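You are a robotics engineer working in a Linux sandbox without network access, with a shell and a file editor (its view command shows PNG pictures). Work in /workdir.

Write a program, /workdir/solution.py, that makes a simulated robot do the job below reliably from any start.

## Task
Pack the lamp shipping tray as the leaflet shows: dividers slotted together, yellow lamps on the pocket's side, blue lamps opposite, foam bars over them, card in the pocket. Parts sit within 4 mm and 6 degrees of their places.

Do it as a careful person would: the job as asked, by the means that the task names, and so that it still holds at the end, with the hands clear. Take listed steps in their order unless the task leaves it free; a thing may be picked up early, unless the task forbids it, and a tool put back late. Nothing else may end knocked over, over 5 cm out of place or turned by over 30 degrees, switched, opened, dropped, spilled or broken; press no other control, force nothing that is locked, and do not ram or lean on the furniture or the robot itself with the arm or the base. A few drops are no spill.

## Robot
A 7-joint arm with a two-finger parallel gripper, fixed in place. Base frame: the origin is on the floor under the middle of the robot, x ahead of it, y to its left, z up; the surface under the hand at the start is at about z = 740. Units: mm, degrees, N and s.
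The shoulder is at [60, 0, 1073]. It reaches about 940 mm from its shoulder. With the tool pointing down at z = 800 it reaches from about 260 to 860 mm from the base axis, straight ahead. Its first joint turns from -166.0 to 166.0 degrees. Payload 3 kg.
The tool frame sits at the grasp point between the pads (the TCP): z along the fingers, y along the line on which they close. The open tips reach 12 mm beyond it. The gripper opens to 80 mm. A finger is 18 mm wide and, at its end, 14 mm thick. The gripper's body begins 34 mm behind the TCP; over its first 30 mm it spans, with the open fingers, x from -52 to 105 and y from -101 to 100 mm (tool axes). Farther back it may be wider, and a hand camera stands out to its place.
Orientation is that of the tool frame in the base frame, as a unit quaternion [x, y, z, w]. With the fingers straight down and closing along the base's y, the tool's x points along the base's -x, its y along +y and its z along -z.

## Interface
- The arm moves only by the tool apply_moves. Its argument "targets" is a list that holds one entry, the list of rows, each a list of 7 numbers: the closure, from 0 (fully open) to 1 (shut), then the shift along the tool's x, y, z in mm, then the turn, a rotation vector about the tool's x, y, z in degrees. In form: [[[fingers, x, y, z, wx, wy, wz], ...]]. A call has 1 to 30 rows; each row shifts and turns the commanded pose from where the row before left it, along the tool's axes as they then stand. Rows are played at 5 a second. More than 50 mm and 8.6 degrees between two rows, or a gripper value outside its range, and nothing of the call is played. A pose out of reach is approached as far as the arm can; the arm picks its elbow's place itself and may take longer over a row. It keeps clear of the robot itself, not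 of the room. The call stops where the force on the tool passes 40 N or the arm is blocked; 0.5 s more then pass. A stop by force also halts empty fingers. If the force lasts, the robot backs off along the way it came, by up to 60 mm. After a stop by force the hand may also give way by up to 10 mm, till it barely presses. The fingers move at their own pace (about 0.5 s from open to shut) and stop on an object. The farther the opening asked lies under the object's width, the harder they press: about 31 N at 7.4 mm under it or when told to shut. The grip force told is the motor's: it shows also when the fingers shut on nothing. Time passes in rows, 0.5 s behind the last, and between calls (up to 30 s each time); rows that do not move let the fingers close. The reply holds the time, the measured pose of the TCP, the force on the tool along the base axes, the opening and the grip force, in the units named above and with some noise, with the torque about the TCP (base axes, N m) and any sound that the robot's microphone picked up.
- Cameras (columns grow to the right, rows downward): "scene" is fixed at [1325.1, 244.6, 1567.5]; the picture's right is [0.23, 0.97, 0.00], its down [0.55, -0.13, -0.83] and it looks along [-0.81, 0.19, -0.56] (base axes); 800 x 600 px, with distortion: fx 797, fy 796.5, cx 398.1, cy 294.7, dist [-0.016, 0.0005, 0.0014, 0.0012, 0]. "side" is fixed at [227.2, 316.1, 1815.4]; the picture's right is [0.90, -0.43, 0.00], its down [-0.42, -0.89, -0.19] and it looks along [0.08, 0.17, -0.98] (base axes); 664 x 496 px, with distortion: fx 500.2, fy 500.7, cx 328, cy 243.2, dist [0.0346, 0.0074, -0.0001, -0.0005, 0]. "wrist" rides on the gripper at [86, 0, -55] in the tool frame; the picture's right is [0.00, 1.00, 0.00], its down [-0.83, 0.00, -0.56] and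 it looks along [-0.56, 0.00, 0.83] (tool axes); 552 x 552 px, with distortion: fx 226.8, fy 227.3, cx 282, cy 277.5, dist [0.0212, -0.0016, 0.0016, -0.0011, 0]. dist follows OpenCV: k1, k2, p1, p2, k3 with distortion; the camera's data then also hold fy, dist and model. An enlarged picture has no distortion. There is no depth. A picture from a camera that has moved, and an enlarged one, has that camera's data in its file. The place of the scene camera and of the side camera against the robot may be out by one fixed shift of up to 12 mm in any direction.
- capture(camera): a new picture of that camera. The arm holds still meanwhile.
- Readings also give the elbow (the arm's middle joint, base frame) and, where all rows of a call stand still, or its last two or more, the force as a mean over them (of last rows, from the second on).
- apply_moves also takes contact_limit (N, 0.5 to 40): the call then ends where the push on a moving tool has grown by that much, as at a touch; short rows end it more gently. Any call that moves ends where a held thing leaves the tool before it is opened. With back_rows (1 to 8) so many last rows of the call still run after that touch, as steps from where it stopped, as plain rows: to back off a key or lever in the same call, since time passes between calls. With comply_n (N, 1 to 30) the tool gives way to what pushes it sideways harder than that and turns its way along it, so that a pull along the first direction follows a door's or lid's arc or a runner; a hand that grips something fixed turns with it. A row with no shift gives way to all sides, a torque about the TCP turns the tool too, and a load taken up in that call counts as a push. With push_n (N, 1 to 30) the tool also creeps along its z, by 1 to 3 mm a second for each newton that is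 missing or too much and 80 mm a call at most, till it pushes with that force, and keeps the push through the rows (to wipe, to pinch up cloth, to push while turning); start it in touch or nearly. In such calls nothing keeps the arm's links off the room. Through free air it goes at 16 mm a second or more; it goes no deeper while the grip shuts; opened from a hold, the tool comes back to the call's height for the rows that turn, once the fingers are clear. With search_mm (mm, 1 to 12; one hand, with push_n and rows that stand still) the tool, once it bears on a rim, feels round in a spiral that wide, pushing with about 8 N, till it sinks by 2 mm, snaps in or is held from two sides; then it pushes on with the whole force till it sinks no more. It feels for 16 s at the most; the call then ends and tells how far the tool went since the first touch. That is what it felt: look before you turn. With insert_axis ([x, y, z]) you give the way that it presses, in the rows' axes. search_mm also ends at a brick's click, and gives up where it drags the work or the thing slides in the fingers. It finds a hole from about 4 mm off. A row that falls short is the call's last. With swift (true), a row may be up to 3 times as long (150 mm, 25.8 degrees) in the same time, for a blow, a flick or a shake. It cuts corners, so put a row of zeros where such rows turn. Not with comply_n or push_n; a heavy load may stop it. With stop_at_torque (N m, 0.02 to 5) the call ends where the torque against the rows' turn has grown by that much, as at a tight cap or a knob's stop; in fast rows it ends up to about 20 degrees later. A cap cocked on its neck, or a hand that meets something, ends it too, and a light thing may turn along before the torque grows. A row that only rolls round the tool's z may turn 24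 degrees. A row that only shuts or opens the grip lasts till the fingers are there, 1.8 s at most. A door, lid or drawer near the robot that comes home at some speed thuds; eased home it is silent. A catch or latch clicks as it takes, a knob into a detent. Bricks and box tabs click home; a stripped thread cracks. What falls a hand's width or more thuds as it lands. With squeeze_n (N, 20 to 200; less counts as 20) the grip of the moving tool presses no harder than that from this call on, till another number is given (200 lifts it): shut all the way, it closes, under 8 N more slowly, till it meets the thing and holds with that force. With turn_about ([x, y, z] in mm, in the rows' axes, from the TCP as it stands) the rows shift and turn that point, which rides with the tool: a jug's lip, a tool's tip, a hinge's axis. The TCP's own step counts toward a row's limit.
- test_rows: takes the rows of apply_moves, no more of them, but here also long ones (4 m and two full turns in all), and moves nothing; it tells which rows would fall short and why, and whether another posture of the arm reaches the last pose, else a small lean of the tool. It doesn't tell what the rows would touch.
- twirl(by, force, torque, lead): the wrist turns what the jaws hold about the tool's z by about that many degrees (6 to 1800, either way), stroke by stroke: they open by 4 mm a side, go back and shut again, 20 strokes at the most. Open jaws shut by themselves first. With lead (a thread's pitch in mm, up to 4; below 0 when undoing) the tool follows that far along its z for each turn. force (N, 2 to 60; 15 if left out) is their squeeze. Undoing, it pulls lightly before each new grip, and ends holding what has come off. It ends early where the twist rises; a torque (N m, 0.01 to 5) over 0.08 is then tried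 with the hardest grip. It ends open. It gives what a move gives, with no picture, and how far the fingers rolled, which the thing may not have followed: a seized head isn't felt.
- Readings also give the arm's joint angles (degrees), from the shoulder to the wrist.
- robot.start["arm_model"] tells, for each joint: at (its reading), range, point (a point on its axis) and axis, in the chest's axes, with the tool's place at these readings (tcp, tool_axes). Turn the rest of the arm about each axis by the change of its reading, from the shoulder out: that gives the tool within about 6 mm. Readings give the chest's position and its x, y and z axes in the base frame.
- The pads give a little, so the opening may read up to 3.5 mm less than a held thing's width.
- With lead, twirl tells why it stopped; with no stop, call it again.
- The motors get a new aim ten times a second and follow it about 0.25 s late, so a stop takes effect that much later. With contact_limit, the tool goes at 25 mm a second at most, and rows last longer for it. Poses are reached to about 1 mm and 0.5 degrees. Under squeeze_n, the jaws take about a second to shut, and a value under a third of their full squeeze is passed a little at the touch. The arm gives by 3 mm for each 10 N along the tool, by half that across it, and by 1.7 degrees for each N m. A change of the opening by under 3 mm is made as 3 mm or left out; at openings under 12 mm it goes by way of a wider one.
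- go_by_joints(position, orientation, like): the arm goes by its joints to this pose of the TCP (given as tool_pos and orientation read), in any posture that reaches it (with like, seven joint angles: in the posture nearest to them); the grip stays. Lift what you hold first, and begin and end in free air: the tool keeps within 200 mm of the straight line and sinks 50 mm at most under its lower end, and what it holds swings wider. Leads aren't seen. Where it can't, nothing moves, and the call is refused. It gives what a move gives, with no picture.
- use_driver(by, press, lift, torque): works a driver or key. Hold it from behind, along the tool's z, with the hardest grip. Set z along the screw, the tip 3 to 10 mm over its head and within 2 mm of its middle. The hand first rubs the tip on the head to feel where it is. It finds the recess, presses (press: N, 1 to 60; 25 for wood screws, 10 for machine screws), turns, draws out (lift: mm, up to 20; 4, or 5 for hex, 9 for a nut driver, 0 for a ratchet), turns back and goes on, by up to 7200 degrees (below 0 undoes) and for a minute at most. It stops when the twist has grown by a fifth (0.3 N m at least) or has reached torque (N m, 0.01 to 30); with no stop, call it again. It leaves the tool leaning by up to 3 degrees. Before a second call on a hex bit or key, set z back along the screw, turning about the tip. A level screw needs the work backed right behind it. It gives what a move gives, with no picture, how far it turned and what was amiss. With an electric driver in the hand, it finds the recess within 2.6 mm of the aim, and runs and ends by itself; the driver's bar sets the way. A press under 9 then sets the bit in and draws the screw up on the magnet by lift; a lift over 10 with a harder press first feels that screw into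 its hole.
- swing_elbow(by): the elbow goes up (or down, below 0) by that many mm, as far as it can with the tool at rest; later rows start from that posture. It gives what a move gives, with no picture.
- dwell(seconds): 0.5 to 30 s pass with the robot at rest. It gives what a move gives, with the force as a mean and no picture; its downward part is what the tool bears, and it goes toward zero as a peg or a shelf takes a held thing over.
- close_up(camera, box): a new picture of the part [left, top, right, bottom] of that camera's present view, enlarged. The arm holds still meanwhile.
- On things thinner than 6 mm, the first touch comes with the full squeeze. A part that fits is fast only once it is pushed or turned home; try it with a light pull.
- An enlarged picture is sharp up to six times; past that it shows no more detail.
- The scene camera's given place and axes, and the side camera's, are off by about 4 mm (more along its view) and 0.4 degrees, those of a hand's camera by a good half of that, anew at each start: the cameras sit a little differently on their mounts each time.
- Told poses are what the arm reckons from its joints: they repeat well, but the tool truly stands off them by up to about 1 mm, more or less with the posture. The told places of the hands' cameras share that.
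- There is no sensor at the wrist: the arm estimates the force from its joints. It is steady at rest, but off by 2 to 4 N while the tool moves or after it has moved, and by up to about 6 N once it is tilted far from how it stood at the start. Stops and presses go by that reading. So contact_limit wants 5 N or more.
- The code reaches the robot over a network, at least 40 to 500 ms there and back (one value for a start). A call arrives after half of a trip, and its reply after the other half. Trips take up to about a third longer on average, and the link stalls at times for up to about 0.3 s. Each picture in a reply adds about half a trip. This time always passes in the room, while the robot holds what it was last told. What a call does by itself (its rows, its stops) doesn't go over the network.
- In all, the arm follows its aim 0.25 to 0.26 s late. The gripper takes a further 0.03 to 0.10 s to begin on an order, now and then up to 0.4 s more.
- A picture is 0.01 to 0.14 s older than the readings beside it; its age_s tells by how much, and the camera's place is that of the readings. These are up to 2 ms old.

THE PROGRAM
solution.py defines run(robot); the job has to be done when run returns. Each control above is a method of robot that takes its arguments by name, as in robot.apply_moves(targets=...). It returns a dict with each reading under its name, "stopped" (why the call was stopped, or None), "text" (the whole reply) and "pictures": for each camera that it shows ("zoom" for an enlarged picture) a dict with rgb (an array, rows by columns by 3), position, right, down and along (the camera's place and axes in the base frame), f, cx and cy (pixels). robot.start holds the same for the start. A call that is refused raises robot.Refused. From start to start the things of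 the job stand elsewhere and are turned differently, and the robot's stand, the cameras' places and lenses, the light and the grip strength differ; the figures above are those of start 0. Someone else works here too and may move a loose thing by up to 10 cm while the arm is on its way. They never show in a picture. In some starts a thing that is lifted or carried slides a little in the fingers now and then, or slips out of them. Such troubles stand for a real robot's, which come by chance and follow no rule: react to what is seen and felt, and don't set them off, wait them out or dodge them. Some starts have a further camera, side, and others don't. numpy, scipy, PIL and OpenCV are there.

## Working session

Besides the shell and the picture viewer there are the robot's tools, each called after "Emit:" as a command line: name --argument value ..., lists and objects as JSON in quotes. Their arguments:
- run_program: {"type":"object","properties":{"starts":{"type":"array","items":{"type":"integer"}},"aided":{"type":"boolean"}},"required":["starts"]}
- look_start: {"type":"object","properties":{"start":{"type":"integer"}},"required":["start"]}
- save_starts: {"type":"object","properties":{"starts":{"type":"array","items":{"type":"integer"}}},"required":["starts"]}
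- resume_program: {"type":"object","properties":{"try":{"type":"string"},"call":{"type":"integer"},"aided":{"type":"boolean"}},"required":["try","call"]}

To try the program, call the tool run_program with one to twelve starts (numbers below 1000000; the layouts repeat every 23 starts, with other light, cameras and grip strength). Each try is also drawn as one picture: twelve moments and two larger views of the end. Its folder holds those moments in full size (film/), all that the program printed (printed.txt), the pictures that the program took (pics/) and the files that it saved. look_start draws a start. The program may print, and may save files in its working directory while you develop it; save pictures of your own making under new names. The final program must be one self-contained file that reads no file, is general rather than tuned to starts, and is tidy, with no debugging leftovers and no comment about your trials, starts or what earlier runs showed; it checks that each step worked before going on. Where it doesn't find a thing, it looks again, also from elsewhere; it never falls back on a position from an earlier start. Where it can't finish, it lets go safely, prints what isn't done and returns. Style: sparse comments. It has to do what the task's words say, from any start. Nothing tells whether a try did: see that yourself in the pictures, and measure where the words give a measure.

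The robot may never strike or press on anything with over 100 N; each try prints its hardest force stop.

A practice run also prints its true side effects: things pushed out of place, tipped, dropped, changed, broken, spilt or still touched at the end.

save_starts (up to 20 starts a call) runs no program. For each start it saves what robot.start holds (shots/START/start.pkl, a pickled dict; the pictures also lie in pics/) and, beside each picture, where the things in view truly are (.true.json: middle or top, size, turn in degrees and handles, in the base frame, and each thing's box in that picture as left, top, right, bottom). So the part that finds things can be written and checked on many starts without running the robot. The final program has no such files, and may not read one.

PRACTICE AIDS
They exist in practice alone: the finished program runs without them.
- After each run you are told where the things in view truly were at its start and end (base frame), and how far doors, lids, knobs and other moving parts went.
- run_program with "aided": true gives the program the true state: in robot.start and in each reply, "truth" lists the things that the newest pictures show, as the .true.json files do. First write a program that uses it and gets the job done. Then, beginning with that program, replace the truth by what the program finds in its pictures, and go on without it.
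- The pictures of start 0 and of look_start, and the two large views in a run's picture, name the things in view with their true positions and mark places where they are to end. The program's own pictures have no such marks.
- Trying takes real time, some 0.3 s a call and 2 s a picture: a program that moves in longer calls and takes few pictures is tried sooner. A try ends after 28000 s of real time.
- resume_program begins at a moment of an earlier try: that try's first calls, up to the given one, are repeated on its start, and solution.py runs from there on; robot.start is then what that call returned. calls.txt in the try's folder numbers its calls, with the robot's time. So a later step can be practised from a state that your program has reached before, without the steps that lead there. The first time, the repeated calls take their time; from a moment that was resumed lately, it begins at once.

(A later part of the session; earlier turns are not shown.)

```bash
cd /workdir && ls && ls dev src && wc -l src/*.py && cat src/a_base.py src/b_arm.py
```

```text
dev
pics
runs
shots
solution.py
src
start0
v
dev:
aided_job.py
base.py
cal1.py
cal2.py
col.py
drop.py
dsum.sh
ex1.py
ex2.py
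fit0.py
fix0.npy
g1.py
g10.py
g11.py
g12.py
g2.py
g3.py
g4.py
g5.py
g6.py
g7.py
g8.py
g9.py
lay.py
leaf.py
lib.py
m1.py
mk.sh
mk_aided.sh
mkdrop.sh
mont.py
off.py
only1.py
p1.py
p2.py
p3.py
p4.py
p5.py
p6.py
plantest.py
spy.py
sum.sh
t1.py
tr.py
truthlib.py
util.py

src:
a_base.py
b_arm.py
c_plan.py
d_cam.py
e_fit.py
f_find.py
g_job.py
  121 src/a_base.py
  106 src/b_arm.py
  370 src/c_plan.py
  186 src/d_cam.py
  307 src/e_fit.py
  234 src/f_find.py
  380 src/g_job.py
 1704 total
"""Packs the lamp shipping tray in the leaflet's order. Units: mm, degrees, N."""
import copy
import functools
import itertools

import cv2
import numpy as np
from scipy.ndimage import binary_opening
from scipy.optimize import least_squares
from scipy.spatial import cKDTree
from scipy.spatial.transform import Rotation

X, Y, Z = np.eye(3)

# Length, thickness and height of each part as it sits in the tray.
SIZE = {'long divider': (227, 4, 50), 'short divider': (143, 4, 50),
        'blue lamp': (32, 32, 114), 'yellow lamp': (32, 32, 114),
        'foam bar': (212, 47, 18), 'card': (60, 2, 75)}
LAMPS = ('blue lamp', 'yellow lamp')
PLATES = ('long divider', 'short divider', 'card')

# The tray's frame: origin on the bench under its middle, x along it, the pocket towards -y.
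RIM = 70
TRAY_OUTER, TRAY_INNER = (118.5, 76.5), (107.8, 65.8)
RACK_HALF, STAND_HALF = (58, 118), (84.5, 70)
GROOVES = (-54, 0, 54)
CELLS = (-81, -27, 27, 81)
PLACES = {'long divider': [(0, 0, 59)],
          'short divider': [(x, 0, 59) for x in GROOVES],
          'blue lamp': [(x, 33, 63) for x in CELLS],
          'yellow lamp': [(x, -33, 63) for x in CELLS],
          'foam bar': [(0, 33, 93), (0, -33, 93)],
          'card': [(-55, -78.4, 62.5)]}
# How far above its place a part may be let go, and from how high it is felt down.
DROP = {'foam bar': 3, 'card': 14}
ENTRY = {'long divider': 46, 'short divider': 60, 'blue lamp': 38, 'yellow lamp': 38, 'foam bar': 46, 'card': 52}


class Trouble(Exception):
    """A step did not work; the job looks again and retries."""


# ---------------------------------------------------------------- geometry

def pose(p=(0, 0, 0), R=np.eye(3)):
    T = np.eye(4)
    T[:3, :3], T[:3, 3] = R, p
    return T


def shift(x=0., y=0., z=0.):
    return pose((x, y, z))


def turn(axis, degrees=1.):
    return pose(R=Rotation.from_rotvec(np.multiply(axis, degrees), degrees=True).as_matrix())


def inv(T):
    return pose(-T[:3, :3].T @ T[:3, 3], T[:3, :3].T)


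def put(T, points):
    return np.asarray(points, float) @ T[:3, :3].T + T[:3, 3]


def unit(v):
    return v / np.maximum(np.linalg.norm(v, axis=-1, keepdims=True), 1e-9)


def wrap(degrees):
    return (degrees + 180) % 360 - 180


def raised(T, dz):
    return shift(z=dz) @ T


def moved(T, by):
    return shift(*by) @ T


def distance(A, B):
    return float(np.linalg.norm(A[:3, 3] - B[:3, 3]))


def angle(u, v):
    return float(np.degrees(np.arccos(np.clip(u @ v, -1, 1))))


def swung(T, u, v):
    """T turned about its own origin by the least turn that takes u to v."""
    return pose(T[:3, 3], turn(unit(np.cross(u, v)), angle(u, v))[:3, :3] @ T[:3, :3])


def heading(v):
    return float(np.degrees(np.arctan2(v[1], v[0])))


def rotvec(R):
    return Rotation.from_matrix(R).as_rotvec(degrees=True)


def lattice(*axes):
    return np.array(list(itertools.product(*axes)), float)


def span(a, b, step):
    return np.linspace(a, b, max(2, int(np.ceil(abs(b - a) / step)) + 1))


def corners(size):
    return lattice(*[(-s / 2, s / 2) for s in size])


FINGERS_DOWN = turn(X, 180)


def fingers_down(azimuth, lean=0.):
    """The tool with its x towards the azimuth, then leant about the closing line."""
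    return turn(Z, azimuth) @ FINGERS_DOWN @ turn(Y, lean)


# ---------------------------------------------------------------- the arm

SHOULDER = np.array([60., 0., 1073.])
UPPER_ARM, FOREARM, WRIST_OFFSET, WRIST_TO_TCP = 326.6, 392.8, 88., 207.
FOREARM_BEND = np.radians(12.13)
REACH = 715.
ROLLS = np.radians(np.arange(-200., 111., 2.))


def posture(T):
    """The elbow-up posture for a tool pose, or None if it is out of reach."""
    x, y, z, p = T[:3].T
    out = np.sin(ROLLS)[:, None] * y - np.cos(ROLLS)[:, None] * x
    wrist = p - WRIST_TO_TCP * z - WRIST_OFFSET * out
    d = wrist - SHOULDER
    stretch = np.linalg.norm(d, axis=1)
    s = np.minimum(stretch, UPPER_ARM + FOREARM)
    pitch = np.arccos(d[:, 2] / stretch) + FOREARM_BEND + np.arccos(
        np.clip((s * s + FOREARM ** 2 - UPPER_ARM ** 2) / (2 * s * FOREARM), -1, 1))
    ahead = unit(d * [1, 1, 0])
    forearm = np.sin(pitch)[:, None] * ahead + np.cos(pitch)[:, None] * Z
    hinge = np.cross(out, z)
    skew = np.sum(hinge * forearm, axis=1)
    found = []
    for k in np.flatnonzero(skew[:-1] * skew[1:] <= 0):
        k += abs(skew[k + 1]) < abs(skew[k])
        side = np.cross(Z, ahead[k])
        twist = heading([hinge[k] @ side, np.cross(side, hinge[k]) @ forearm[k]])
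        bend = heading([z @ forearm[k], z @ np.cross(hinge[k], forearm[k])])
        if 250 < stretch[k] < REACH and abs(twist) < 140 and 5 < bend < 170 and d[k, 0] > -400:
            found.append(dict(azimuth=heading(d[k]), twist=twist, roll=np.degrees(ROLLS[k]),
                              stretch=stretch[k], wrist=wrist[k], out=out[k], forearm=forearm[k]))
    return min(found, key=lambda q: abs(q['twist']), default=None)


def lean_and_azimuth(T):
    z = T[:3, 2]
    lean = unit(np.cross(-Z, z)) * angle(-Z, z)
    return lean, heading((turn(-lean) @ T)[:3, 0])


def blend(A, B, step=45., swing=8., ease=False):
    """Poses from A to B in a straight line, turning the way that the last joint allows."""
    (lean_a, az_a), (lean_b, az_b) = lean_and_azimuth(A), lean_and_azimuth(B)
    sweep = wrap(az_b - az_a)
    if abs(sweep) > 15:
        rest_a, rest_b = (heading(T[:3, 3] - SHOULDER) + 225 for T in (A, B))
        sweep = wrap(az_b - rest_b) - wrap(az_a - rest_a) + wrap(rest_b - rest_a)
    n = int(max(1, np.ceil(distance(A, B) / step),
                np.ceil(np.hypot(sweep, np.linalg.norm(lean_b - lean_a)) / swing)))
    weights = np.r_[.25, .6, np.ones(n - 1), .6, .25] if ease and n > 1 else np.ones(n)
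    return [shift(*(A[:3, 3] + t * (B[:3, 3] - A[:3, 3])))
            @ turn(lean_a + t * (lean_b - lean_a)) @ fingers_down(az_a + t * sweep)
            for t in np.cumsum(weights) / weights.sum()]


class Arm:
    def __init__(self, robot):
        self.robot = robot
        self.closure = 0.
        self.read(robot.start)

    def read(self, reply):
        self.T = pose(reply['tool_pos'], Rotation.from_quat(reply['orientation']).as_matrix())
        self.width, self.squeeze = reply['grip_width'], reply['grip_force']
        self.joints = reply['joint angles']
        self.force = np.array(reply['wrist_force'])
        return reply['stopped']

    def play(self, rows, **options):
        """Plays rows of shift and turn; returns why they stopped early, or None."""
        for k in range(0, len(rows), 30):
            part = [[self.closure, *map(float, row)] for row in rows[k:k + 30]]
            stopped = self.read(self.robot.apply_moves(targets=[part], **options))
            if stopped:
                return stopped
        return None

    def follow(self, poses, **options):
        steps = [inv(A) @ B for A, B in zip([self.T] + poses, poses)]
        return self.play([np.r_[S[:3, 3], rotvec(S[:3, :3])] for S in steps], **options)

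    def move(self, goal, step=45., **options):
        return self.follow(blend(self.T, goal, step), **options)

    def feel(self, goal, limit=8., step=4.):
        """A slow move that ends at a touch; tells whether it touched."""
        return self.move(goal, step, contact_limit=limit) is not None

    def settle(self, goal, within=.4):
        for _ in range(3):
            error = rotvec((inv(self.T) @ goal)[:3, :3])
            if distance(self.T, goal) < within and np.linalg.norm(error) < .7 * within:
                break
            if self.move(goal):
                break

    def grip(self, width):
        self.closure = float(np.clip(1 - width / 80, 0, 1))
        return self.play([np.zeros(6)] * 2)

    def lift_elbow(self):
        if abs(self.joints[2]) > 30 and abs(self.joints[1]) > 12:
            self.read(self.robot.swing_elbow(by=200))
```

```bash
cd /workdir && cat src/c_plan.py
```

```text
# ---------------------------------------------------------------- room for the hand

def box_points(low, high, step=6.):
    grid = lattice(*[span(a, b, step) for a, b in zip(low, high)])
    return grid[(np.isclose(grid, low) | np.isclose(grid, high)).any(axis=1)]


def ring(radius, z, n=16):
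    a = np.arange(n) * 2 * np.pi / n
    return np.stack([radius * np.cos(a), radius * np.sin(a), np.full(n, z)], axis=1)


def skin(kind):
    if kind in LAMPS:
        return np.vstack([ring(16, z) for z in span(-57, 46, 8)] + [ring(13, 52), ring(6, 57)])
    half = np.array(SIZE[kind]) / 2
    return box_points(-half, half)


SKINS = {kind: skin(kind) for kind in SIZE}
TRAY_SKIN = np.vstack([box_points((-118.5, y0, 4), (118.5, y1, RIM))
                       for y0, y1 in ((-76.5, -65.8), (65.8, 76.5))]
                      + [box_points((x0, -66, 4), (x1, 66, RIM))
                         for x0, x1 in ((-118.5, -107.8), (107.8, 118.5))]
                      + [box_points((-92, -86, 20), (-18, -77, 63))]
                      + [box_points((x - 18, y - 14, 0), (x + 18, y + 14, 16))
                         for x in (-115, 115) for y in (-76, 76)])
WRIST_BOX = np.array([[[-50.] * 3, [50.] * 3]])
ROBOT_STAND = box_points((-200, -120, 690), (165, 220, 745), 20)


def hand_boxes(width):
    boxes = [((-22, -101, -64), (22, 101, -34)), ((-32, -101, -126), (32, 101, -54)),
             ((-52, -20, -92), (0, 20, -41)), ((0, -18, -110), (114, 18, -44)),
             ((-50, -50, -262), (50, 50, -126))]
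    h = width / 2
    for x, thick, z0, z1 in ((9, 14, -7, 12), (10, 19, -16, -7), (11, 26, -34, -16)):
        boxes += [((-x, h, z0), (x, h + thick, z1)), ((-x, -h - thick, z0), (x, -h, z1))]
    return np.array(boxes, float)


def box_corners(boxes):
    return np.vstack([lattice(*box.T) for box in boxes])


def own_box(kind):
    return np.array([[-.5], [.5]]) * SIZE[kind]


def gap(points, T, boxes, far=16.):
    """The least distance from the points to the boxes at pose T; below 0 inside them."""
    bounds = put(T, lattice(*zip(boxes.min(axis=(0, 1)) - far, boxes.max(axis=(0, 1)) + far)))
    for k in (2, 0, 1):
        points = points[(points[:, k] > bounds[:, k].min()) & (points[:, k] < bounds[:, k].max())]
    q = put(inv(T), points)
    d = np.maximum(boxes[:, 0] - q[:, None], q[:, None] - boxes[:, 1])
    inside = np.minimum(d.max(axis=2), 0)
    return float((np.linalg.norm(np.maximum(d, 0), axis=2) + inside).min(initial=far))


class Thing:
    def __init__(self, kind, T, views=()):
        self.kind, self.T, self.views = kind, T, list(views)

    @property
    def tilt(self):
        return angle(self.T[:3, 2], Z)

    def points(self):
        return put(self.T, SKINS[self.kind])


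class Bench:
    """What is known of the bench. Its frame lies under the tray, with -y towards the robot."""

    def __init__(self, T):
        self.T = self.tray = T
        self.things = []
        self.stand = self.rack = None
        self.fixtures, self.clutter = [], np.zeros((0, 3))
        self.front = -500

    @property
    def top(self):
        return self.T[2, 3]

    def places(self, kind):
        yaw = 90 if kind == 'short divider' else 0
        return [self.tray @ shift(*p) @ turn(Z, yaw) for p in PLACES[kind]]

    def sits(self, thing, place, within=3.5, degrees=5.):
        along = angle(thing.T[:3, 0], place[:3, 0]) if thing.kind not in LAMPS else 0
        return (distance(thing.T, place) < within and thing.tilt < degrees
                and min(along, 180 - along) < degrees)

    def vacant(self, kind):
        return [place for place in self.places(kind)
                if not any(t.kind == kind and self.sits(t, place) for t in self.things)]

    def loose(self, kind):
        return [t for t in self.things
                if t.kind == kind and not any(self.sits(t, place) for place in self.places(kind))]

    def over_tray(self, thing):
        return (abs(put(inv(self.tray), thing.points())[:, :2]) < TRAY_INNER).all(axis=1).any()

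    def solids(self, but=None):
        return [*self.fixtures, put(self.tray, TRAY_SKIN), *(t.points() for t in self.things if t is not but)]

    def obstacles(self, but=None):
        edge = put(self.T, lattice(span(-600, 700, 8), [self.front], (0, -15, -30)))
        return np.vstack([*self.solids(but), self.clutter, edge, ROBOT_STAND])

    def above_top(self, points):
        """How far the points keep from the bench top, over it or in front of it."""
        q = put(inv(self.T), points)
        return float(np.maximum(q[:, 2], self.front - q[:, 1]).min())


class Room:
    """Judges poses of the hand against everything but the thing that it is to take."""

    def __init__(self, bench, thing=None):
        self.bench, self.points = bench, bench.obstacles(thing)

    def gap(self, T, boxes):
        return min(gap(self.points, T, group) for group in (boxes[:5], boxes[5:]))

    def clearance(self, T, width):
        boxes = hand_boxes(width)
        tips = self.bench.above_top(put(T, box_corners(boxes[5:7]))) + 8
        return min(self.gap(T, boxes), tips if tips > 8 else -1,
                   self.bench.above_top(put(T, box_corners(boxes[:5]))))

    def wrist_room(self, q):
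        links = [q['wrist'] - back * q['forearm'] for back in (0, 90)]
        return min(min(gap(self.points, shift(*p), WRIST_BOX) for p in links), self.bench.above_top(links) - 65)

    def price(self, T, width):
        """What speaks against a pose of the hand; infinite if it cannot be taken."""
        q = posture(T)
        if q is None or posture(raised(T, 110)) is None:
            return np.inf
        room = min(self.clearance(T, width), self.wrist_room(q))
        if room < 1.5:
            return np.inf
        return (.4 * max(0, 12 - room) ** 2 + max(0, q['stretch'] - 690, (430 - q['stretch']) / 4)
                + .3 * max(0, abs(q['roll'] + 45) - 115) + .2 * max(0, abs(q['twist']) - 70))

    def route(self, start, goal, width, load=None):
        """Poses that lead up, across and down again, or None."""
        def lowest(T):
            points = put(T, box_corners(hand_boxes(width)))
            if load:
                points = np.vstack([points, put(T @ inv(load[1]), corners(SIZE[load[0]]))])
            return points[:, 2].min()

        def free(poses):
            last = None
            for T in poses:
                q, room = posture(T), self.gap(T, hand_boxes(width))
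                if load:
                    room = min(room, gap(self.points, T @ inv(load[1]), own_box(load[0])[None]))
                if room < 8 or q is None or self.wrist_room(q) < 0:
                    return False
                if last and max(abs(q[joint] - last[joint]) for joint in ('roll', 'twist')) > 35:
                    return False
                last = q
            return True

        hubs = [put(self.bench.T, (x, y, 0)) for x, y in ((0, -170), (-200, -100), (200, -170))]
        detours = [None, *itertools.product(hubs, (.5, 0, 1))]
        for extra, detour in itertools.product((0, 50, 110, 170), detours):
            height = self.bench.top + CRUISE + extra
            stops = [raised(T, max(0, height - lowest(T))) for T in (start, goal)]
            if detour:
                direct = [stops[0], *blend(*stops)]
                middle = direct[round(detour[1] * (len(direct) - 1))].copy()
                middle[:2, 3] = detour[0][:2]
                stops.insert(1, middle)
            if free(T for P, Q in zip(stops, stops[1:]) for T in blend(P, Q, 25)):
                stops = [start, *stops, goal]
                return [T for P, Q in zip(stops, stops[1:]) if not np.allclose(P, Q, atol=.01)
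                        for T in blend(P, Q, ease=True)]
        return None


# ---------------------------------------------------------------- ways to hold the parts

CRUISE = 145


class Hold:
    """The tool's pose in a part's frame and the openings for it. Short: how much sooner the tips may touch down."""

    def __init__(self, G, width, spare, cost, final=True, shut=0., short=0.):
        self.G, self.width, self.cost, self.final, self.shut, self.short = G, width, cost, final, shut, short
        self.approach, self.release = width + 2 * spare, width + (4 if shut else 7)


def holds(kind):
    length, thick, height = SIZE[kind]
    found = []
    if kind in LAMPS:
        leans = (0, 12, 22, 32, -15, -30, *np.outer((1, -1), (42, 55, 68, 80, 90, 110, 130, 150)).ravel(), 180)
        for lean, (z, dislike), spare in itertools.product(leans, ((32, 0), (38, 18), (5, 12), (-43, 30)), (12, 6, 3.5)):
            G = shift(z=z) @ fingers_down(0, lean)
            if gap(SKINS[kind], G, hand_boxes(0)[:5]) > 4:
                final = abs(lean) < 45 and z > 30
                found.append(Hold(G, 32 if z > 0 else 24, spare, .6 * min(abs(lean), 60) + 12 - spare + dislike, final))
    elif kind == 'foam bar':
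        for x, lean in itertools.product((0, 54, -54), (0, 12, -12, 24)):
            grip = shift(x, 0, height / 2 - 3)
            cost = .3 * abs(x) + .6 * abs(lean)
            found.append(Hold(grip @ fingers_down(0, lean), thick, 7, cost, shut=29))
            found.append(Hold(grip @ fingers_down(90, lean), 20, 6, cost, False, shut=9))
    else:
        offsets = {'long divider': (0, 27, 40, 68, 81), 'short divider': (19, 30, 44, 52),
                   'card': (0, 10, 19)}[kind]
        for x, side, lean in itertools.product(offsets, (1, -1), (0, 12, 24, -12, 36, -24, -36)):
            G = shift(side * x, 0, height / 2 - 3) @ fingers_down(0, lean)
            found.append(Hold(G, thick, 8, .3 * x + .6 * abs(lean)))
    return found


HOLDS = {kind: sorted(holds(kind), key=lambda hold: hold.cost) for kind in SIZE}


def lies_flat(thing):
    return thing.kind in PLATES and abs(thing.T[2, 1]) > .8


def pinches(thing):
    """Holds across the height of a divider that lies about flat, with the fingertips down on the bench."""
    if thing.kind == 'card' or not lies_flat(thing):
        return []
    slope = np.degrees(np.arcsin(thing.T[2, 2]))
    roll = slope - np.clip(.72 * slope, -6, 6)
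    sin, cos = abs(np.sin(np.radians(roll))), np.cos(np.radians(roll))
    end, width, found = SIZE[thing.kind][0] / 2 - 5, 50 * cos + 4 * sin, []
    for x, half, spare in itertools.product(span(-end, end, 4.5), (0, 180), (7, 4)):
        G = shift(x) @ turn(X, roll) @ shift(y=7.5 - 25 * sin) @ turn(X, 90) @ turn(Z, half)
        found.append(Hold(G, width, spare, (x / 22) ** 2 + 7 - spare, False, width - 8, 7 + 40 * sin))
    return found


def twins(kind, T):
    """The poses in which a part looks the same as at T."""
    return [T @ turn(Z, a) for a in range(0, 360, 15 if kind in LAMPS else 180)]


def nearest_twin(kind, T, like):
    if kind in LAMPS:
        return pose(T[:3, 3], swung(like, like[:3, 2], T[:3, 2])[:3, :3])
    return max(twins(kind, T), key=lambda twin: twin[:3, 0] @ like[:3, 0])


def apart(kind, A, B):
    """How far a part's corners move between two poses."""
    points = corners(SIZE[kind])
    return float(np.linalg.norm(put(nearest_twin(kind, A, B), points) - put(B, points), axis=1).max())


def cheapest(room, poses, hold, width, near):
    """The best of the part's poses for the hand, and its price."""
    tools = [raised(T @ hold.G, hold.short) for T in poses]
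    effort = [np.linalg.norm(rotvec((inv(near) @ T)[:3, :3])) / 40 + 25 * abs(T[2, 1]) if T[2, 2] < .15 else np.inf
              for T in tools]
    best = (np.inf, None)
    for k in np.argsort(effort):
        if effort[k] < best[0]:
            price = effort[k] + room.price(tools[k], width)
            if price < best[0]:
                best = (price, poses[k])
    return best


class Plan:
    """A part, how to hold it, and the poses in which it is taken and put down."""

    def __init__(self, cost=np.inf, thing=None, hold=None, source=None, target=None, final=False):
        self.cost, self.thing, self.hold, self.final = cost, thing, hold, final
        self.source, self.target = source, target

    def __bool__(self):
        return self.thing is not None


def plan_pick(room, thing, hold, near):
    cost, source = cheapest(room, twins(thing.kind, thing.T), hold, hold.approach, near)
    return Plan(hold.cost + cost, thing, hold, source)


def plan_put(room, pick, targets, final):
    thing, hold = pick.thing, pick.hold
    targets = [T for target in targets for T in twins(thing.kind, target)]
    cost, target = cheapest(room, targets, hold, hold.release, pick.source @ hold.G)
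    return Plan(pick.cost + cost, thing, hold, pick.source, target, final)


def plan_packing(bench, thing, near, under=np.inf):
    """The best way to bring a part straight into a vacant place."""
    room, best = Room(bench, thing), Plan(under)
    targets = [raised(T, DROP.get(thing.kind, 0)) for T in bench.vacant(thing.kind)]
    for hold in HOLDS[thing.kind]:
        if hold.final and hold.cost < best.cost:
            pick = plan_pick(room, thing, hold, near)
            if pick.cost < best.cost:
                best = min(best, plan_put(room, pick, targets, True), key=lambda plan: plan.cost)
    return best


def thinned(poses, count):
    kept = []
    for T in poses:
        if all(distance(T, K) > 45 or not np.allclose(T[:3, :3], K[:3, :3]) for K in kept):
            kept.append(T)
            if len(kept) == count:
                break
    return kept


def free_spots(bench, thing, lying):
    """Where a part can be put down, nearest first. A lying plate juts over the front edge."""
    _, thick, height = SIZE[thing.kind]
    grid = functools.partial(lattice, np.arange(-360, 420, 20))
    if lying and thing.kind in PLATES:
        spots = [shift(x, bench.front + 16, thick / 2) @ turn(Z, yaw) @ turn(X, 90)
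                 for x, yaw in grid((-70, -45, -25, 25, 45, 70))]
    elif lying:
        spots = [shift(x, y, thick / 2) @ turn(Z, yaw) @ turn(Y, 90)
                 for x, y, yaw in grid(np.arange(bench.front + 75, 140, 30), range(0, 360, 45))]
    else:
        spots = [shift(x, y, height / 2) @ turn(Z, yaw) for x, y, yaw in grid(
            np.arange(bench.front + 15, 140, 20), (0,) if thing.kind in LAMPS else (0, 90))]
        spots = [T for T in spots if put(T, corners(SIZE[thing.kind]))[:, 1].min() > bench.front + 8]
    others = bench.obstacles(thing)
    others = others[others[:, 2] > bench.top + 1]
    spots = sorted((bench.T @ T for T in spots), key=lambda T: distance(T, thing.T))
    inside = [(bench.tray, TRAY_OUTER), (bench.rack, RACK_HALF)]
    return thinned((T for T in spots if gap(others, T, own_box(thing.kind)[None], 30) > (25 if lying else 12)
                    and not any(all(abs(put(inv(F), T[:3, 3])[:2]) < half) for F, half in inside)), 60)


def plan_regrasp(bench, thing, near):
    """A move to a free spot from which the part can then be packed."""
    room, picks = Room(bench, thing), {}
    for hold in HOLDS[thing.kind] + pinches(thing):
        pick = plan_pick(room, thing, hold, near)
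        if pick.cost < picks.get(hold.G.tobytes(), Plan()).cost:
            picks[hold.G.tobytes()] = pick
    picks = sorted(picks.values(), key=lambda pick: pick.cost)[:16]
    plans, real = [], thing.T
    for lying in (False, True)[:1 + (thing.kind != 'foam bar')]:
        for spot in free_spots(bench, thing, lying) if picks else ():
            first = min((plan_put(room, pick, [spot], False) for pick in picks), key=lambda plan: plan.cost)
            if np.isfinite(first.cost):
                thing.T = spot
                then = plan_packing(bench, thing, near, 135)
                thing.T = real
                if then:
                    first.cost += then.cost + distance(spot, real) / 30
                    plans.append(first)
            if len(plans) == 8:
                break
        if plans:
            break
    return min(plans, key=lambda plan: plan.cost, default=Plan())
```

```bash
cd /workdir && cat src/d_cam.py src/e_fit.py
```

```text
# ---------------------------------------------------------------- pictures

# Hue, its tolerance, and the least and most strength of colour, all against the bench's grey.
HUES = {'wood': (-51, 14, .2, 1.), 'yellow': (-79, 13, .4, 9), 'pink': (12, 30, .16, 9),
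        'blue': (138, 24, .3, 9), 'green': (-141, 30, .2, 9)}
COLOURS = (*HUES, 'white', 'grey', 'dark')


def ramp(x, zero, one):
    return np.clip((x - zero) / (one - zero), 0, 1)


def blur(image, sigma):
    return cv2.GaussianBlur(image, (0, 0), sigma)


def grown(mask, size):
    return cv2.dilate(mask.astype(np.uint8), np.ones((size, size))) > 0


class Camera:
    """What is learnt of a camera: the correction to its told pose and the bench's colour in it."""

    def __init__(self):
        self.mount, self.grey = np.zeros(6), np.full(3, 100.)

    def learn_grey(self, views, points):
        pixels = np.vstack([view.rgb[v[seen], u[seen]] for view in views
                            for v, u, seen in [view.locate(view.project(points))]])
        if len(pixels) > 50:
            pixels = pixels[np.argsort(pixels[:, 1])]
            self.grey = np.median(pixels[len(pixels) // 2:int(.85 * len(pixels))], axis=0) + 1.


class View:
    def __init__(self, picture, camera, tool=None, width=80.):
        self.rgb, self.camera = picture['rgb'], camera
        u, _, vt = np.linalg.svd(np.transpose([picture[k] for k in ('right', 'down', 'along')]))
        self.told = pose(picture['position'], u @ vt)
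        self.f = np.array([picture['f'], picture.get('fy', picture['f'])])
        self.centre = np.array([picture['cx'], picture['cy']])
        self.dist = [float(k) for k in picture.get('dist', ())]
        self.size = np.array(self.rgb.shape[1::-1])
        self.open = np.ones(self.rgb.shape[:2], np.uint8)
        if tool is not None:
            for box in hand_boxes(width)[5:] + [[-1.], [1.]]:
                self.open[self.outline(put(tool, lattice(*box.T)))] = 0
            body = lattice([23], span(-100, 100, 20), (-60, -33))
            self.open[self.outline(put(tool, body))] = 0

    @property
    def T(self):
        return self.told @ shift(*self.camera.mount[:3]) @ turn(self.camera.mount[3:])

    @property
    def eye(self):
        return self.T[:3, 3]

    def pixels(self, q):
        """Pixels of points given in the camera's frame."""
        depth = np.maximum(q[..., 2], 1e-3)
        x, y = np.clip(q[..., 0] / depth, -2.5, 2.5), np.clip(q[..., 1] / depth, -2.5, 2.5)
        if self.dist:
            k1, k2, p1, p2, _ = self.dist
            r = x * x + y * y
            g = 1 + r * (k1 + r * k2)
            x, y = (x * g + 2 * p1 * x * y + p2 * (r + 2 * x * x),
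                    y * g + 2 * p2 * x * y + p1 * (r + 2 * y * y))
        return np.stack([x, y], axis=-1) * self.f.astype(q.dtype) + self.centre.astype(q.dtype)

    def project(self, points):
        return self.pixels(put(inv(self.T), points))

    def locate(self, uv):
        """Rows and columns of the pixels, and which of them show the room."""
        u, v = np.moveaxis(np.clip(uv + .5, 0, self.size - 1).astype(np.int32), -1, 0)
        inside = (u > 2) & (v > 2) & (u < self.size[0] - 3) & (v < self.size[1] - 3)
        return v, u, inside & (self.open[v, u] > 0)

    def outline(self, points):
        mask = np.zeros_like(self.open)
        cv2.fillConvexPoly(mask, cv2.convexHull(np.round(self.project(points)).astype(np.int32)), 1)
        return mask > 0

    def logs(self, floor):
        return np.log((self.rgb / self.camera.grey + floor).astype(np.float32) / (1 + floor))

    def colours(self):
        red, light, blue = np.moveaxis(blur(self.logs(.07), .9), -1, 0)
        hue, strength = np.degrees(np.arctan2(blue - light, red - light)), np.hypot(red - light, blue - light)
        maps = [ramp(abs(wrap(hue - h)), 1.3 * spread, .7 * spread) * ramp(strength, .7 * least, 1.2 * least)
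                * ramp(strength, 1.2 * most, .9 * most) for h, spread, least, most in HUES.values()]
        plain = ramp(strength, .24, .14)
        maps += [plain * ramp(light, 0, .3), plain * ramp(light, -1.9, -1.3),
                 ramp(strength, .45, .3) * ramp(light, -.35, -.65)]
        return np.stack(maps, axis=-1, dtype=np.float16)

    def edges(self, sigma):
        """Twice the direction of the edges near each pixel, as a vector of length 1 on a clear one."""
        return self.blurred_edges(1.3 ** round(np.log(max(sigma, .9)) / np.log(1.3)))

    def blurred_edges(self, sigma):
        return blur(self.thin_edges, sigma) * np.float32(2.5 * sigma)

    def thin_edges(self):
        smooth = blur(self.logs(.14), float(np.clip(self.f[0] / 400, .7, 1.6)))
        mean = smooth.mean(axis=2, keepdims=True)
        smooth = np.concatenate([mean, .9 * (smooth - mean)], axis=2)
        gx, gy = (cv2.Sobel(smooth, -1, *order, scale=1 / 8) for order in ((1, 0), (0, 1)))
        double = np.stack([(gx * gx - gy * gy).sum(axis=2), 2 * (gx * gy).sum(axis=2)], axis=-1)
        strength = np.sqrt(np.linalg.norm(double, axis=2))
        across = np.arctan2(double[..., 1], double[..., 0]) / 2
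        v, u = np.indices(strength.shape, np.float32)
        sides = [cv2.remap(strength, u + s * np.cos(across), v + s * np.sin(across), cv2.INTER_LINEAR)
                 for s in (-1, 1)]
        bend = np.maximum(2 * strength - sides[0] - sides[1], 1e-6)
        crest = np.maximum(0, 1 - abs(sides[1] - sides[0]) / (2 * bend))
        floor = max(.004, 1.5 * np.median(strength))
        weight = crest * ramp(strength, floor, 3.5 * floor) * cv2.erode(self.open, np.ones((3, 3)))
        return (unit(double) * weight[..., None]).astype(np.float32)

    def segments(self):
        """The rays to both ends of each long straight edge."""
        logs = self.logs(.14)
        layers = (logs.mean(axis=2), logs[..., 0] - logs[..., 2], logs[..., 0] - logs[..., 1])
        found = [cv2.createLineSegmentDetector(quant=1.5).detect(np.clip(140 + 110 * layer, 0, 255).astype(np.uint8))[0]
                 for layer in layers]
        uv = np.concatenate([np.reshape([] if ends is None else ends, (-1, 2, 2)) for ends in found])
        v, u, _ = self.locate(np.linspace(uv[:, 0], uv[:, 1], 9))
        support = np.linalg.norm(self.edges(1)[v, u], axis=2).mean(axis=0)
        uv = uv[(np.linalg.norm(uv[:, 1] - uv[:, 0], axis=1) > 16) & (support > .25)]
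        rays = np.concatenate([(uv - self.centre) / self.f, np.ones((len(uv), 2, 1))], axis=2)
        for _ in range(3):
            rays[..., :2] += (uv - self.pixels(rays)) / self.f
        return unit(rays) @ self.T[:3, :3].T

    def without(self, known):
        """A copy that lacks the colours of known things, given as pairs of colour and points."""
        rest = copy.copy(self)
        rest.colours = self.colours.copy()
        for colour, points in known:
            rest.colours[grown(self.outline(points), 3), COLOURS.index(colour)] = 0
        return rest

    def since(self, earlier):
        """A copy with only those colours and edges that an earlier picture from the same place lacks."""
        now, old = (blur(view.logs(.14), 1.) for view in (self, earlier))
        around = np.ones((3, 3))
        change = np.maximum(now - cv2.dilate(old, around), cv2.erode(old, around) - now).max(axis=2)
        changed = binary_opening(change > .05, around)
        news = copy.copy(self)
        news.colours = self.colours * grown(changed, 3)[..., None]
        news.thin_edges = self.thin_edges * grown(changed, 9)[..., None]
        return news


class HandCamera(Camera):
    def __init__(self, arm):
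        super().__init__()
        self.arm = arm
        self.full = View(arm.robot.start['pictures']['wrist'], self)
        self.on_tool = inv(arm.T) @ self.full.told

    def tool_pose(self, eye, azimuth, lean):
        """The tool's pose that puts the camera at eye."""
        T = fingers_down(azimuth, lean)
        return moved(T, eye - (T @ self.on_tool)[:3, 3])

    def take(self, points=None):
        """A picture, enlarged to the points if any are given."""
        side = size = self.full.size[0]
        if points is not None:
            uv = np.clip(self.full.pixels(put(inv(self.arm.T @ self.on_tool), points)), 0, side)
            size = int(np.clip(np.ptp(uv, axis=0).max() + 16, side / 3, side))
        if size > .85 * side:
            picture = self.arm.robot.capture(camera='wrist')['pictures']['wrist']
        else:
            left, top = np.clip((uv.min(axis=0) + uv.max(axis=0) - size) / 2, 0, side - size).astype(int)
            box = [int(left), int(top), int(left) + size, int(top) + size]
            picture = self.arm.robot.close_up(camera='wrist', box=box)['pictures']['zoom']
        return View(picture, self, self.arm.T, self.arm.width)


# ---------------------------------------------------------------- what things look like

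def line(a, b, normals=(Z, Z), step=8., weight=1.):
    """Samples of an edge: point, direction, the normals of its two faces, and weight."""
    a, b = np.array(a, float), np.array(b, float)
    n = max(1, round(np.linalg.norm(b - a) / step))
    return [np.r_[a + (b - a) * (k + .5) / n, unit(b - a), *normals, weight] for k in range(n)]


def loop(points, normal=Z, **options):
    return [row for a, b in zip(points, np.roll(points, -1, axis=0))
            for row in line(a, b, (normal, normal), **options)]


def rectangle(x, y, z, half_x, half_y):
    return np.array([(x + i * half_x, y + j * half_y, z) for i, j in ((-1, -1), (1, -1), (1, 1), (-1, 1))])


def prism(outline, axis, depth, step=8., across=1.):
    """The edges of a flat shape, given anticlockwise about the axis, and of its thickness."""
    outline = np.array(outline, float)
    ends = np.roll(outline, -1, axis=0)
    outward = unit(np.cross(ends - outline, axis))
    rows, half = [], axis * depth / 2
    for k, (a, b) in enumerate(zip(outline, ends)):
        for side in (-1, 1):
            rows += line(a + side * half, b + side * half, (outward[k], side * axis), step)
        rows += line(a - half, a + half, (outward[k - 1], outward[k]), step, across)
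    return rows


def patch(points, normal, colour, weight):
    """Surface points that should show a colour, or with a weight below 0 should not."""
    points = np.reshape(points, (-1, 3))
    normals = np.broadcast_to(normal, points.shape)
    return [np.r_[p, n, COLOURS.index(colour), weight / len(points)] for p, n in zip(points, normals)]


def rim_points(x, y, z, half_x, half_y, step=20.):
    return np.array(loop(rectangle(x, y, z, half_x, half_y), step=step))[:, :3]


class Shape:
    def __init__(self, colour, lines, patches, sketch=()):
        self.colour, self.lines, self.patches = colour, np.array(lines), np.array(patches)
        self.sketch = np.array(sketch)

    def lines_seen(self, eye):
        rays = unit(eye - self.lines[:, :3])
        facing = np.maximum(*(np.sum(rays * self.lines[:, k:k + 3], axis=1) for k in (6, 9)))
        return self.lines[facing > .03]


class LampShape(Shape):
    PROFILE = np.array([(-55, 12), (-32, 12), (-29.5, 13.6), (-15, 15.9), (46, 16),
                        (50.5, 15.2), (53.5, 13.7), (56, 10.8), (57, 7)])
    BAND = (-29.5, 18)

    def __init__(self, colour, other):
        def surface(*heights):
            return np.vstack([ring(np.interp(z, *self.PROFILE.T), z, 8) for z in heights])

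        band, cap, screw = surface(-24, -15, -6, 3, 12), surface(24, 34, 45), surface(-50, -41)
        rings = [row for z in self.BAND for a, b in itertools.pairwise(
                     np.resize(ring(np.interp(z, *self.PROFILE.T), z, 20), (21, 3)))
                 for row in line(a, b, [unit((a + b) * [1, 1, 0])] * 2)]
        parts = ((band, colour, 1), (band, other, -.8), (cap, colour, -.6), (screw, colour, -.25))
        patches = [row for points, name, weight in parts for row in patch(points, unit(points * [1, 1, 0]), name, weight)]
        super().__init__(colour, rings, patches + patch(surface(54), unit(surface(54) - 42 * Z), 'white', .2))

    def lines_seen(self, eye):
        """The rings of the coloured band, and the outline as it is seen from the eye."""
        z = np.r_[span(-54, 42, 6), 46, 49, 51.5, 53.5, 55, 56, 56.7]
        r, slope = np.interp(z, *self.PROFILE.T), np.gradient(np.interp(z, *self.PROFILE.T), z)
        cos = (r + slope * (eye[2] - z)) / max(np.hypot(*eye[:2]), 1e-3)
        rows = []
        for side in (-1, 1):
            a = np.arctan2(eye[1], eye[0]) + side * np.arccos(np.clip(cos, -1, 1))
            points = np.stack([r * np.cos(a), r * np.sin(a), z], axis=1)
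            points = points[:np.count_nonzero(abs(cos) < 1) + 1] if abs(cos[0]) < 1 else points[:0]
            rows += [row for p, q in itertools.pairwise(points) for row in line(p, q, step=6)]
        return np.vstack([super().lines_seen(eye), *rows])


def plate_shape(kind, colour):
    length, thick, height = SIZE[kind]
    x, z = length / 2, height / 2
    slots = {'long divider': GROOVES, 'short divider': (0,), 'card': ()}[kind]
    notch = [(5.2, 0), (2.75, -5), (2.75, -26), (-2.75, -26), (-2.75, -5), (-5.2, 0)]
    notches = [(s + dx, z + dz) for s in slots[::-1] for dx, dz in notch]
    cut = 0 if kind == 'card' else 3
    outline = [(x, z - cut), (x - cut, z), *notches, (cut - x, z), (-x, z - cut),
               (-x, cut - z), (cut - x, -z), (x - cut, -z), (x, cut - z)]
    outline = np.array(list(dict.fromkeys(outline))) * (-1 if kind == 'short divider' else 1)
    face = lattice(span(10 - x, x - 10, 27) if kind == 'card' else np.arange(-x + 8, x, 18), [0], span(8 - z, z - 8, 17))
    face = face[[all(abs(p[0] - s) > 6 for s in slots) for p in face]]
    around = rim_points(0, 0, 0, x + 6, z + 6)[:, [0, 2, 1]]
    patches = [row for side in (-1, 1) for row in patch(face + side * thick / 2 * Y, side * Y, colour, 1)
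               + patch(around, side * Y, colour, -.2 if colour == 'grey' else -.7)]
    patches += patch(lattice(np.arange(-x + 8, x, 18), [0], [z]), Z, colour, .15)
    return Shape(colour, prism(np.insert(outline, 1, 0, axis=1), -Y, thick, across=3), patches,
                 loop(rectangle(0, 0, 0, x, z)[:, [0, 2, 1]], step=12))


def bar_shape():
    lines = prism(rectangle(0, 0, 0, 106, 23.5), Z, 18)
    patches = []
    for side in (-1, 1):
        for x in CELLS:
            lines += loop(rectangle(x, 0, 9 * side, 20, 20), side * Z, step=10, weight=.6)
        solid = np.vstack([rim_points(0, 0, 9 * side, 103, 21), lattice(GROOVES, (-10, 0, 10), [9 * side])])
        patches += (patch(solid, side * Z, 'pink', 1) + patch(lattice(CELLS, [0], [0]), side * Z, 'pink', -.3)
                    + patch(rim_points(0, 0, 0, 116, 34), side * Z, 'pink', -.6)
                    + patch(lattice(span(-100, 100, 25), [23.5 * side], [0]), side * Y, 'pink', .3))
    return Shape('pink', lines, patches, loop(rectangle(0, 0, 0, 106, 23.5), step=16))


def tray_shape():
    (ox, oy), (ix, iy) = TRAY_OUTER, TRAY_INNER
    lines = []
    for side in (-1, 1):
        lines += line((-ox, side * oy, RIM), (ox, side * oy, RIM), (Z, side * Y), 6)
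        lines += line((side * ox, -oy, RIM), (side * ox, oy, RIM), (Z, side * X), 6)
        for x in CELLS:
            lines += line((x - 19, side * iy, RIM), (x + 19, side * iy, RIM), (Z, -side * Y), 6)
        for y in (-35, 35):
            lines += line((side * ix, y - 26, RIM), (side * ix, y + 26, RIM), (Z, -side * X), 6)
    walls = [row for side in (-1, 1)
             for row in patch(lattice(span(-105, 105, 35), [side * oy], (30, 55)), side * Y, 'wood', .3)
             + patch(lattice([side * ox], span(-60, 60, 30), (30, 55)), side * X, 'wood', .2)]
    return Shape('wood', lines,
                 walls + patch(rim_points(0, 0, RIM, ox - 5, oy - 5, 30), Z, 'wood', 1)
                 + patch(lattice((-54, 0, 54), (-12, 0, 12), [45]), Z, 'dark', .7)
                 + patch(lattice((-54, 0, 54), (-12, 0, 12), [45]), Z, 'wood', -.5)
                 + patch(rim_points(0, 0, 0, ox + 25, oy + 30, 40), Z, 'wood', -.4),
                 loop(rectangle(0, 0, RIM, ox - 5, oy - 5), step=25))


def pocket_shape():
    return Shape('grey', line((-91, -83, 62.5), (-19, -83, 62.5), step=3)
                 + line((-91, -85, 62), (-19, -85, 62), step=3),
                 patch(lattice(span(-85, -25, 10), [-82.5], (35, 45, 55)), -Y, 'grey', 1))


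def slab_shape(half_x, half_y, z, colour, holes=()):
    lines = loop(rectangle(0, 0, z, half_x, half_y))
    for x, y in holes:
        lines += loop(rectangle(x, y, z - 3, 14, 14), step=12)
    return Shape(colour, lines, patch(rim_points(0, 0, z, half_x - 8, half_y - 8), Z, colour, 1)
                 + patch(rim_points(0, 0, 0, half_x + 14, half_y + 14), Z, colour, -.8),
                 loop(rectangle(0, 0, z, half_x, half_y), step=20))


LEAFLET_LEAN = turn(X, 60)
RACK_HOLES = lattice((-33, 33), (-93, -31, 31, 93))
STAND_SLOTS = (-66, -33, 0, 33, 66)


def leaflet_shape():
    def leaning(points):
        return put(LEAFLET_LEAN, points)

    normal = LEAFLET_LEAN[:3, 2]
    outline = loop(leaning(rectangle(0, 148.5, 0, 210, 148.5)), normal, step=20)
    return Shape('white', outline,
                 patch(leaning(rim_points(0, 148.5, 0, 202, 140, 30)), normal, 'white', 1)
                 + patch(leaning(rim_points(0, 148.5, 0, 224, 162, 30)), normal, 'white', -1), outline)


SHAPES = {'long divider': plate_shape('long divider', 'wood'), 'card': plate_shape('card', 'green'),
          'short divider': plate_shape('short divider', 'grey'), 'foam bar': bar_shape(),
          'blue lamp': LampShape('blue', 'yellow'), 'yellow lamp': LampShape('yellow', 'blue'),
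          'tray': tray_shape(), 'pocket': pocket_shape(), 'leaflet': leaflet_shape(),
          'stand': slab_shape(*STAND_HALF, 6, 'wood'), 'rack': slab_shape(*RACK_HALF, 34, 'dark', RACK_HOLES)}


# ---------------------------------------------------------------- fitting shapes to pictures

RANDOM = np.random.default_rng(0)


def in_camera(view, poses, vectors, points=True):
    C = (inv(view.T) @ poses).astype(np.float32)
    turned = vectors.astype(np.float32) @ C[:, :3, :3].transpose(0, 2, 1)
    return turned + C[:, None, :3, 3] if points else turned


def colour_score(shape, views, poses):
    """About 1 where the shape's colours are seen as they should be."""
    P = shape.patches
    colour, weight = P[:, 6].astype(int), P[:, 7].astype(np.float32)
    total, most = 0, .25
    for view in views:
        q, normals = in_camera(view, poses, P[:, :3]), in_camera(view, poses, P[:, 3:6], False)
        v, u, seen = view.locate(view.pixels(q))
        counts = seen * ramp(-np.einsum('ijk,ijk->ij', normals, unit(q)), .02, .3)
        total = total + (counts * view.colours[v, u, colour]) @ weight
        most = most + counts @ np.maximum(weight, 0)
    return total / most


def edge_score(lines, views, poses, slack):
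    """The share of the lines, one set for each view, that have an edge within slack mm."""
    total, most = 0, 3.
    for L, view in zip(lines, views):
        if not len(L):
            continue
        q = in_camera(view, poses, L[:, :3])
        uv = view.pixels(q)
        along = view.pixels(q + in_camera(view, poses, L[:, 3:6], False)) - uv
        scale = view.f[0] / np.maximum(q[..., 2], 30)
        length = np.maximum(np.linalg.norm(along, axis=-1), 1e-6)
        dx, dy = along[..., 0] / length, along[..., 1] / length
        found = cv2.remap(view.edges(slack * np.median(scale)), uv, None, cv2.INTER_LINEAR)
        support = np.maximum(found[..., 0] * (dy * dy - dx * dx) - 2 * found[..., 1] * dx * dy, 0)
        counts = view.locate(uv)[2] * np.minimum(1, 1.5 * length / scale) * L[:, 12]
        total, most = total + (1.3 * np.tanh(support) * counts).sum(axis=1), most + counts.sum(axis=1)
    return total / most


def moves(steps):
    """Poses from rows of shift and rotation vector."""
    T = np.tile(np.eye(4), (len(steps), 1, 1))
    T[:, :3, :3], T[:, :3, 3] = Rotation.from_rotvec(steps[:, 3:], degrees=True).as_matrix(), steps[:, :3]
    return T


def climb(score, start, spread, rounds):
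    """Maximises a score of rows of numbers by drawing ever closer round the best ones."""
    free = np.flatnonzero(spread)
    best, mean, cover = start, start[free], np.diag(np.square(spread[free]))
    for _ in range(rounds):
        rows = np.tile(best, (40 + 25 * len(free), 1))
        rows[1:, free] = RANDOM.multivariate_normal(mean, cover, len(rows) - 1)
        elite = rows[np.argsort(-score(rows))[:6 + 2 * len(free)]]
        best, mean = elite[0], elite[:len(elite) // 2, free].mean(axis=0)
        cover = .8 * np.atleast_2d(np.cov(elite[:, free].T)) + .12 * cover
    return best


class Fit:
    def __init__(self, T, colour, edges):
        self.T, self.colour, self.edges = T, colour, edges
        self.score = edges + .5 * colour


def judge(kind, views, T, slack=.4):
    shape = SHAPES[kind]
    lines = [shape.lines_seen(put(inv(T), view.eye)) for view in views]
    return Fit(T, float(colour_score(shape, views, T[None])[0]),
               float(np.ravel(edge_score(lines, views, T[None], slack))[0]))


def fit(kind, views, T, spread, frame=None, slacks=(2.5, 1., .3), doubt=.002):
    """Fits a shape near T. Spread: how far it may shift along and turn about the frame's axes."""
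    shape, spread = SHAPES[kind], np.array(spread, float)
    frame = shift(*T[:3, 3]) if frame is None else frame
    row, rest = np.zeros(6), inv(frame) @ T
    for k, slack in enumerate(slacks):
        now = frame @ moves(row[None])[0] @ rest
        lines = [shape.lines_seen(put(inv(now), view.eye)) for view in views]

        def score(rows):
            poses = frame @ moves(rows) @ rest
            value = edge_score(lines, views, poses, slack) - doubt * np.sum((rows / (spread + 1e-9)) ** 2, axis=1)
            return value + .6 * colour_score(shape, views, poses) if k < len(slacks) - 1 else value

        row = climb(score, row, spread * (1 if k == 0 else min(1, 1.2 * slacks[k - 1] / spread[:3].max())),
                    3 + np.count_nonzero(spread))
    return judge(kind, views, frame @ moves(row[None])[0] @ rest)


def rim_hits(view, T, reach):
    """The tray's rim points that the view shows, their pixels, and the way across the edge per mm."""
    L = SHAPES['tray'].lines
    offsets = np.linspace(-reach, reach, 41)
    uv = view.project(put(T, L[:, None, :3] + offsets[:, None] * L[:, None, 9:12]))
    warmth = blur((view.rgb / view.camera.grey @ [1, 0, -1]).astype(np.float32), 1.)
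    fall = -np.gradient(cv2.remap(warmth, uv.astype(np.float32), None, cv2.INTER_CUBIC), axis=1)
    weights = np.maximum(fall - .6 * fall.max(axis=1, keepdims=True), 1e-9)
    hits = np.einsum('ij,ijk->ik', weights, uv) / weights.sum(axis=1)[:, None]
    across = unit(view.project(put(T, L[:, :3] + L[:, 3:6])) - uv[:, 20]) @ [[0, 1], [-1, 0]]
    across /= view.f[0] / np.linalg.norm(put(T, L[:, :3]) - view.eye, axis=1)[:, None]
    good = view.locate(uv)[2].all(axis=1) & (np.maximum(fall, 0).sum(axis=1) > .08)
    return L[good, :3], hits[good], across[good]


def calibrate(views, T):
    """Fits the tray's frame together with the hand camera's mount; also gives the misfit in mm."""
    camera = views[0].camera
    row = np.r_[np.zeros(4), camera.mount]

    def tray(row):
        return T @ shift(*row[:3]) @ turn(Z, row[3])

    def misfit(row):
        camera.mount = row[4:]
        return np.concatenate([np.sum((view.project(put(tray(row), points)) - hits) * across, axis=1)
                               for view, (points, hits, across) in zip(views, found)])

    for reach in (8, 5, 3.5, 3):
        found = [rim_hits(view, tray(row), reach) for view in views]
        row = least_squares(lambda row: np.r_[misfit(row), row[4:] * np.repeat([.5, 4], 3)],
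                            row, loss='cauchy', f_scale=.15 * reach).x
    return tray(row), float(np.median(abs(misfit(row))))
```

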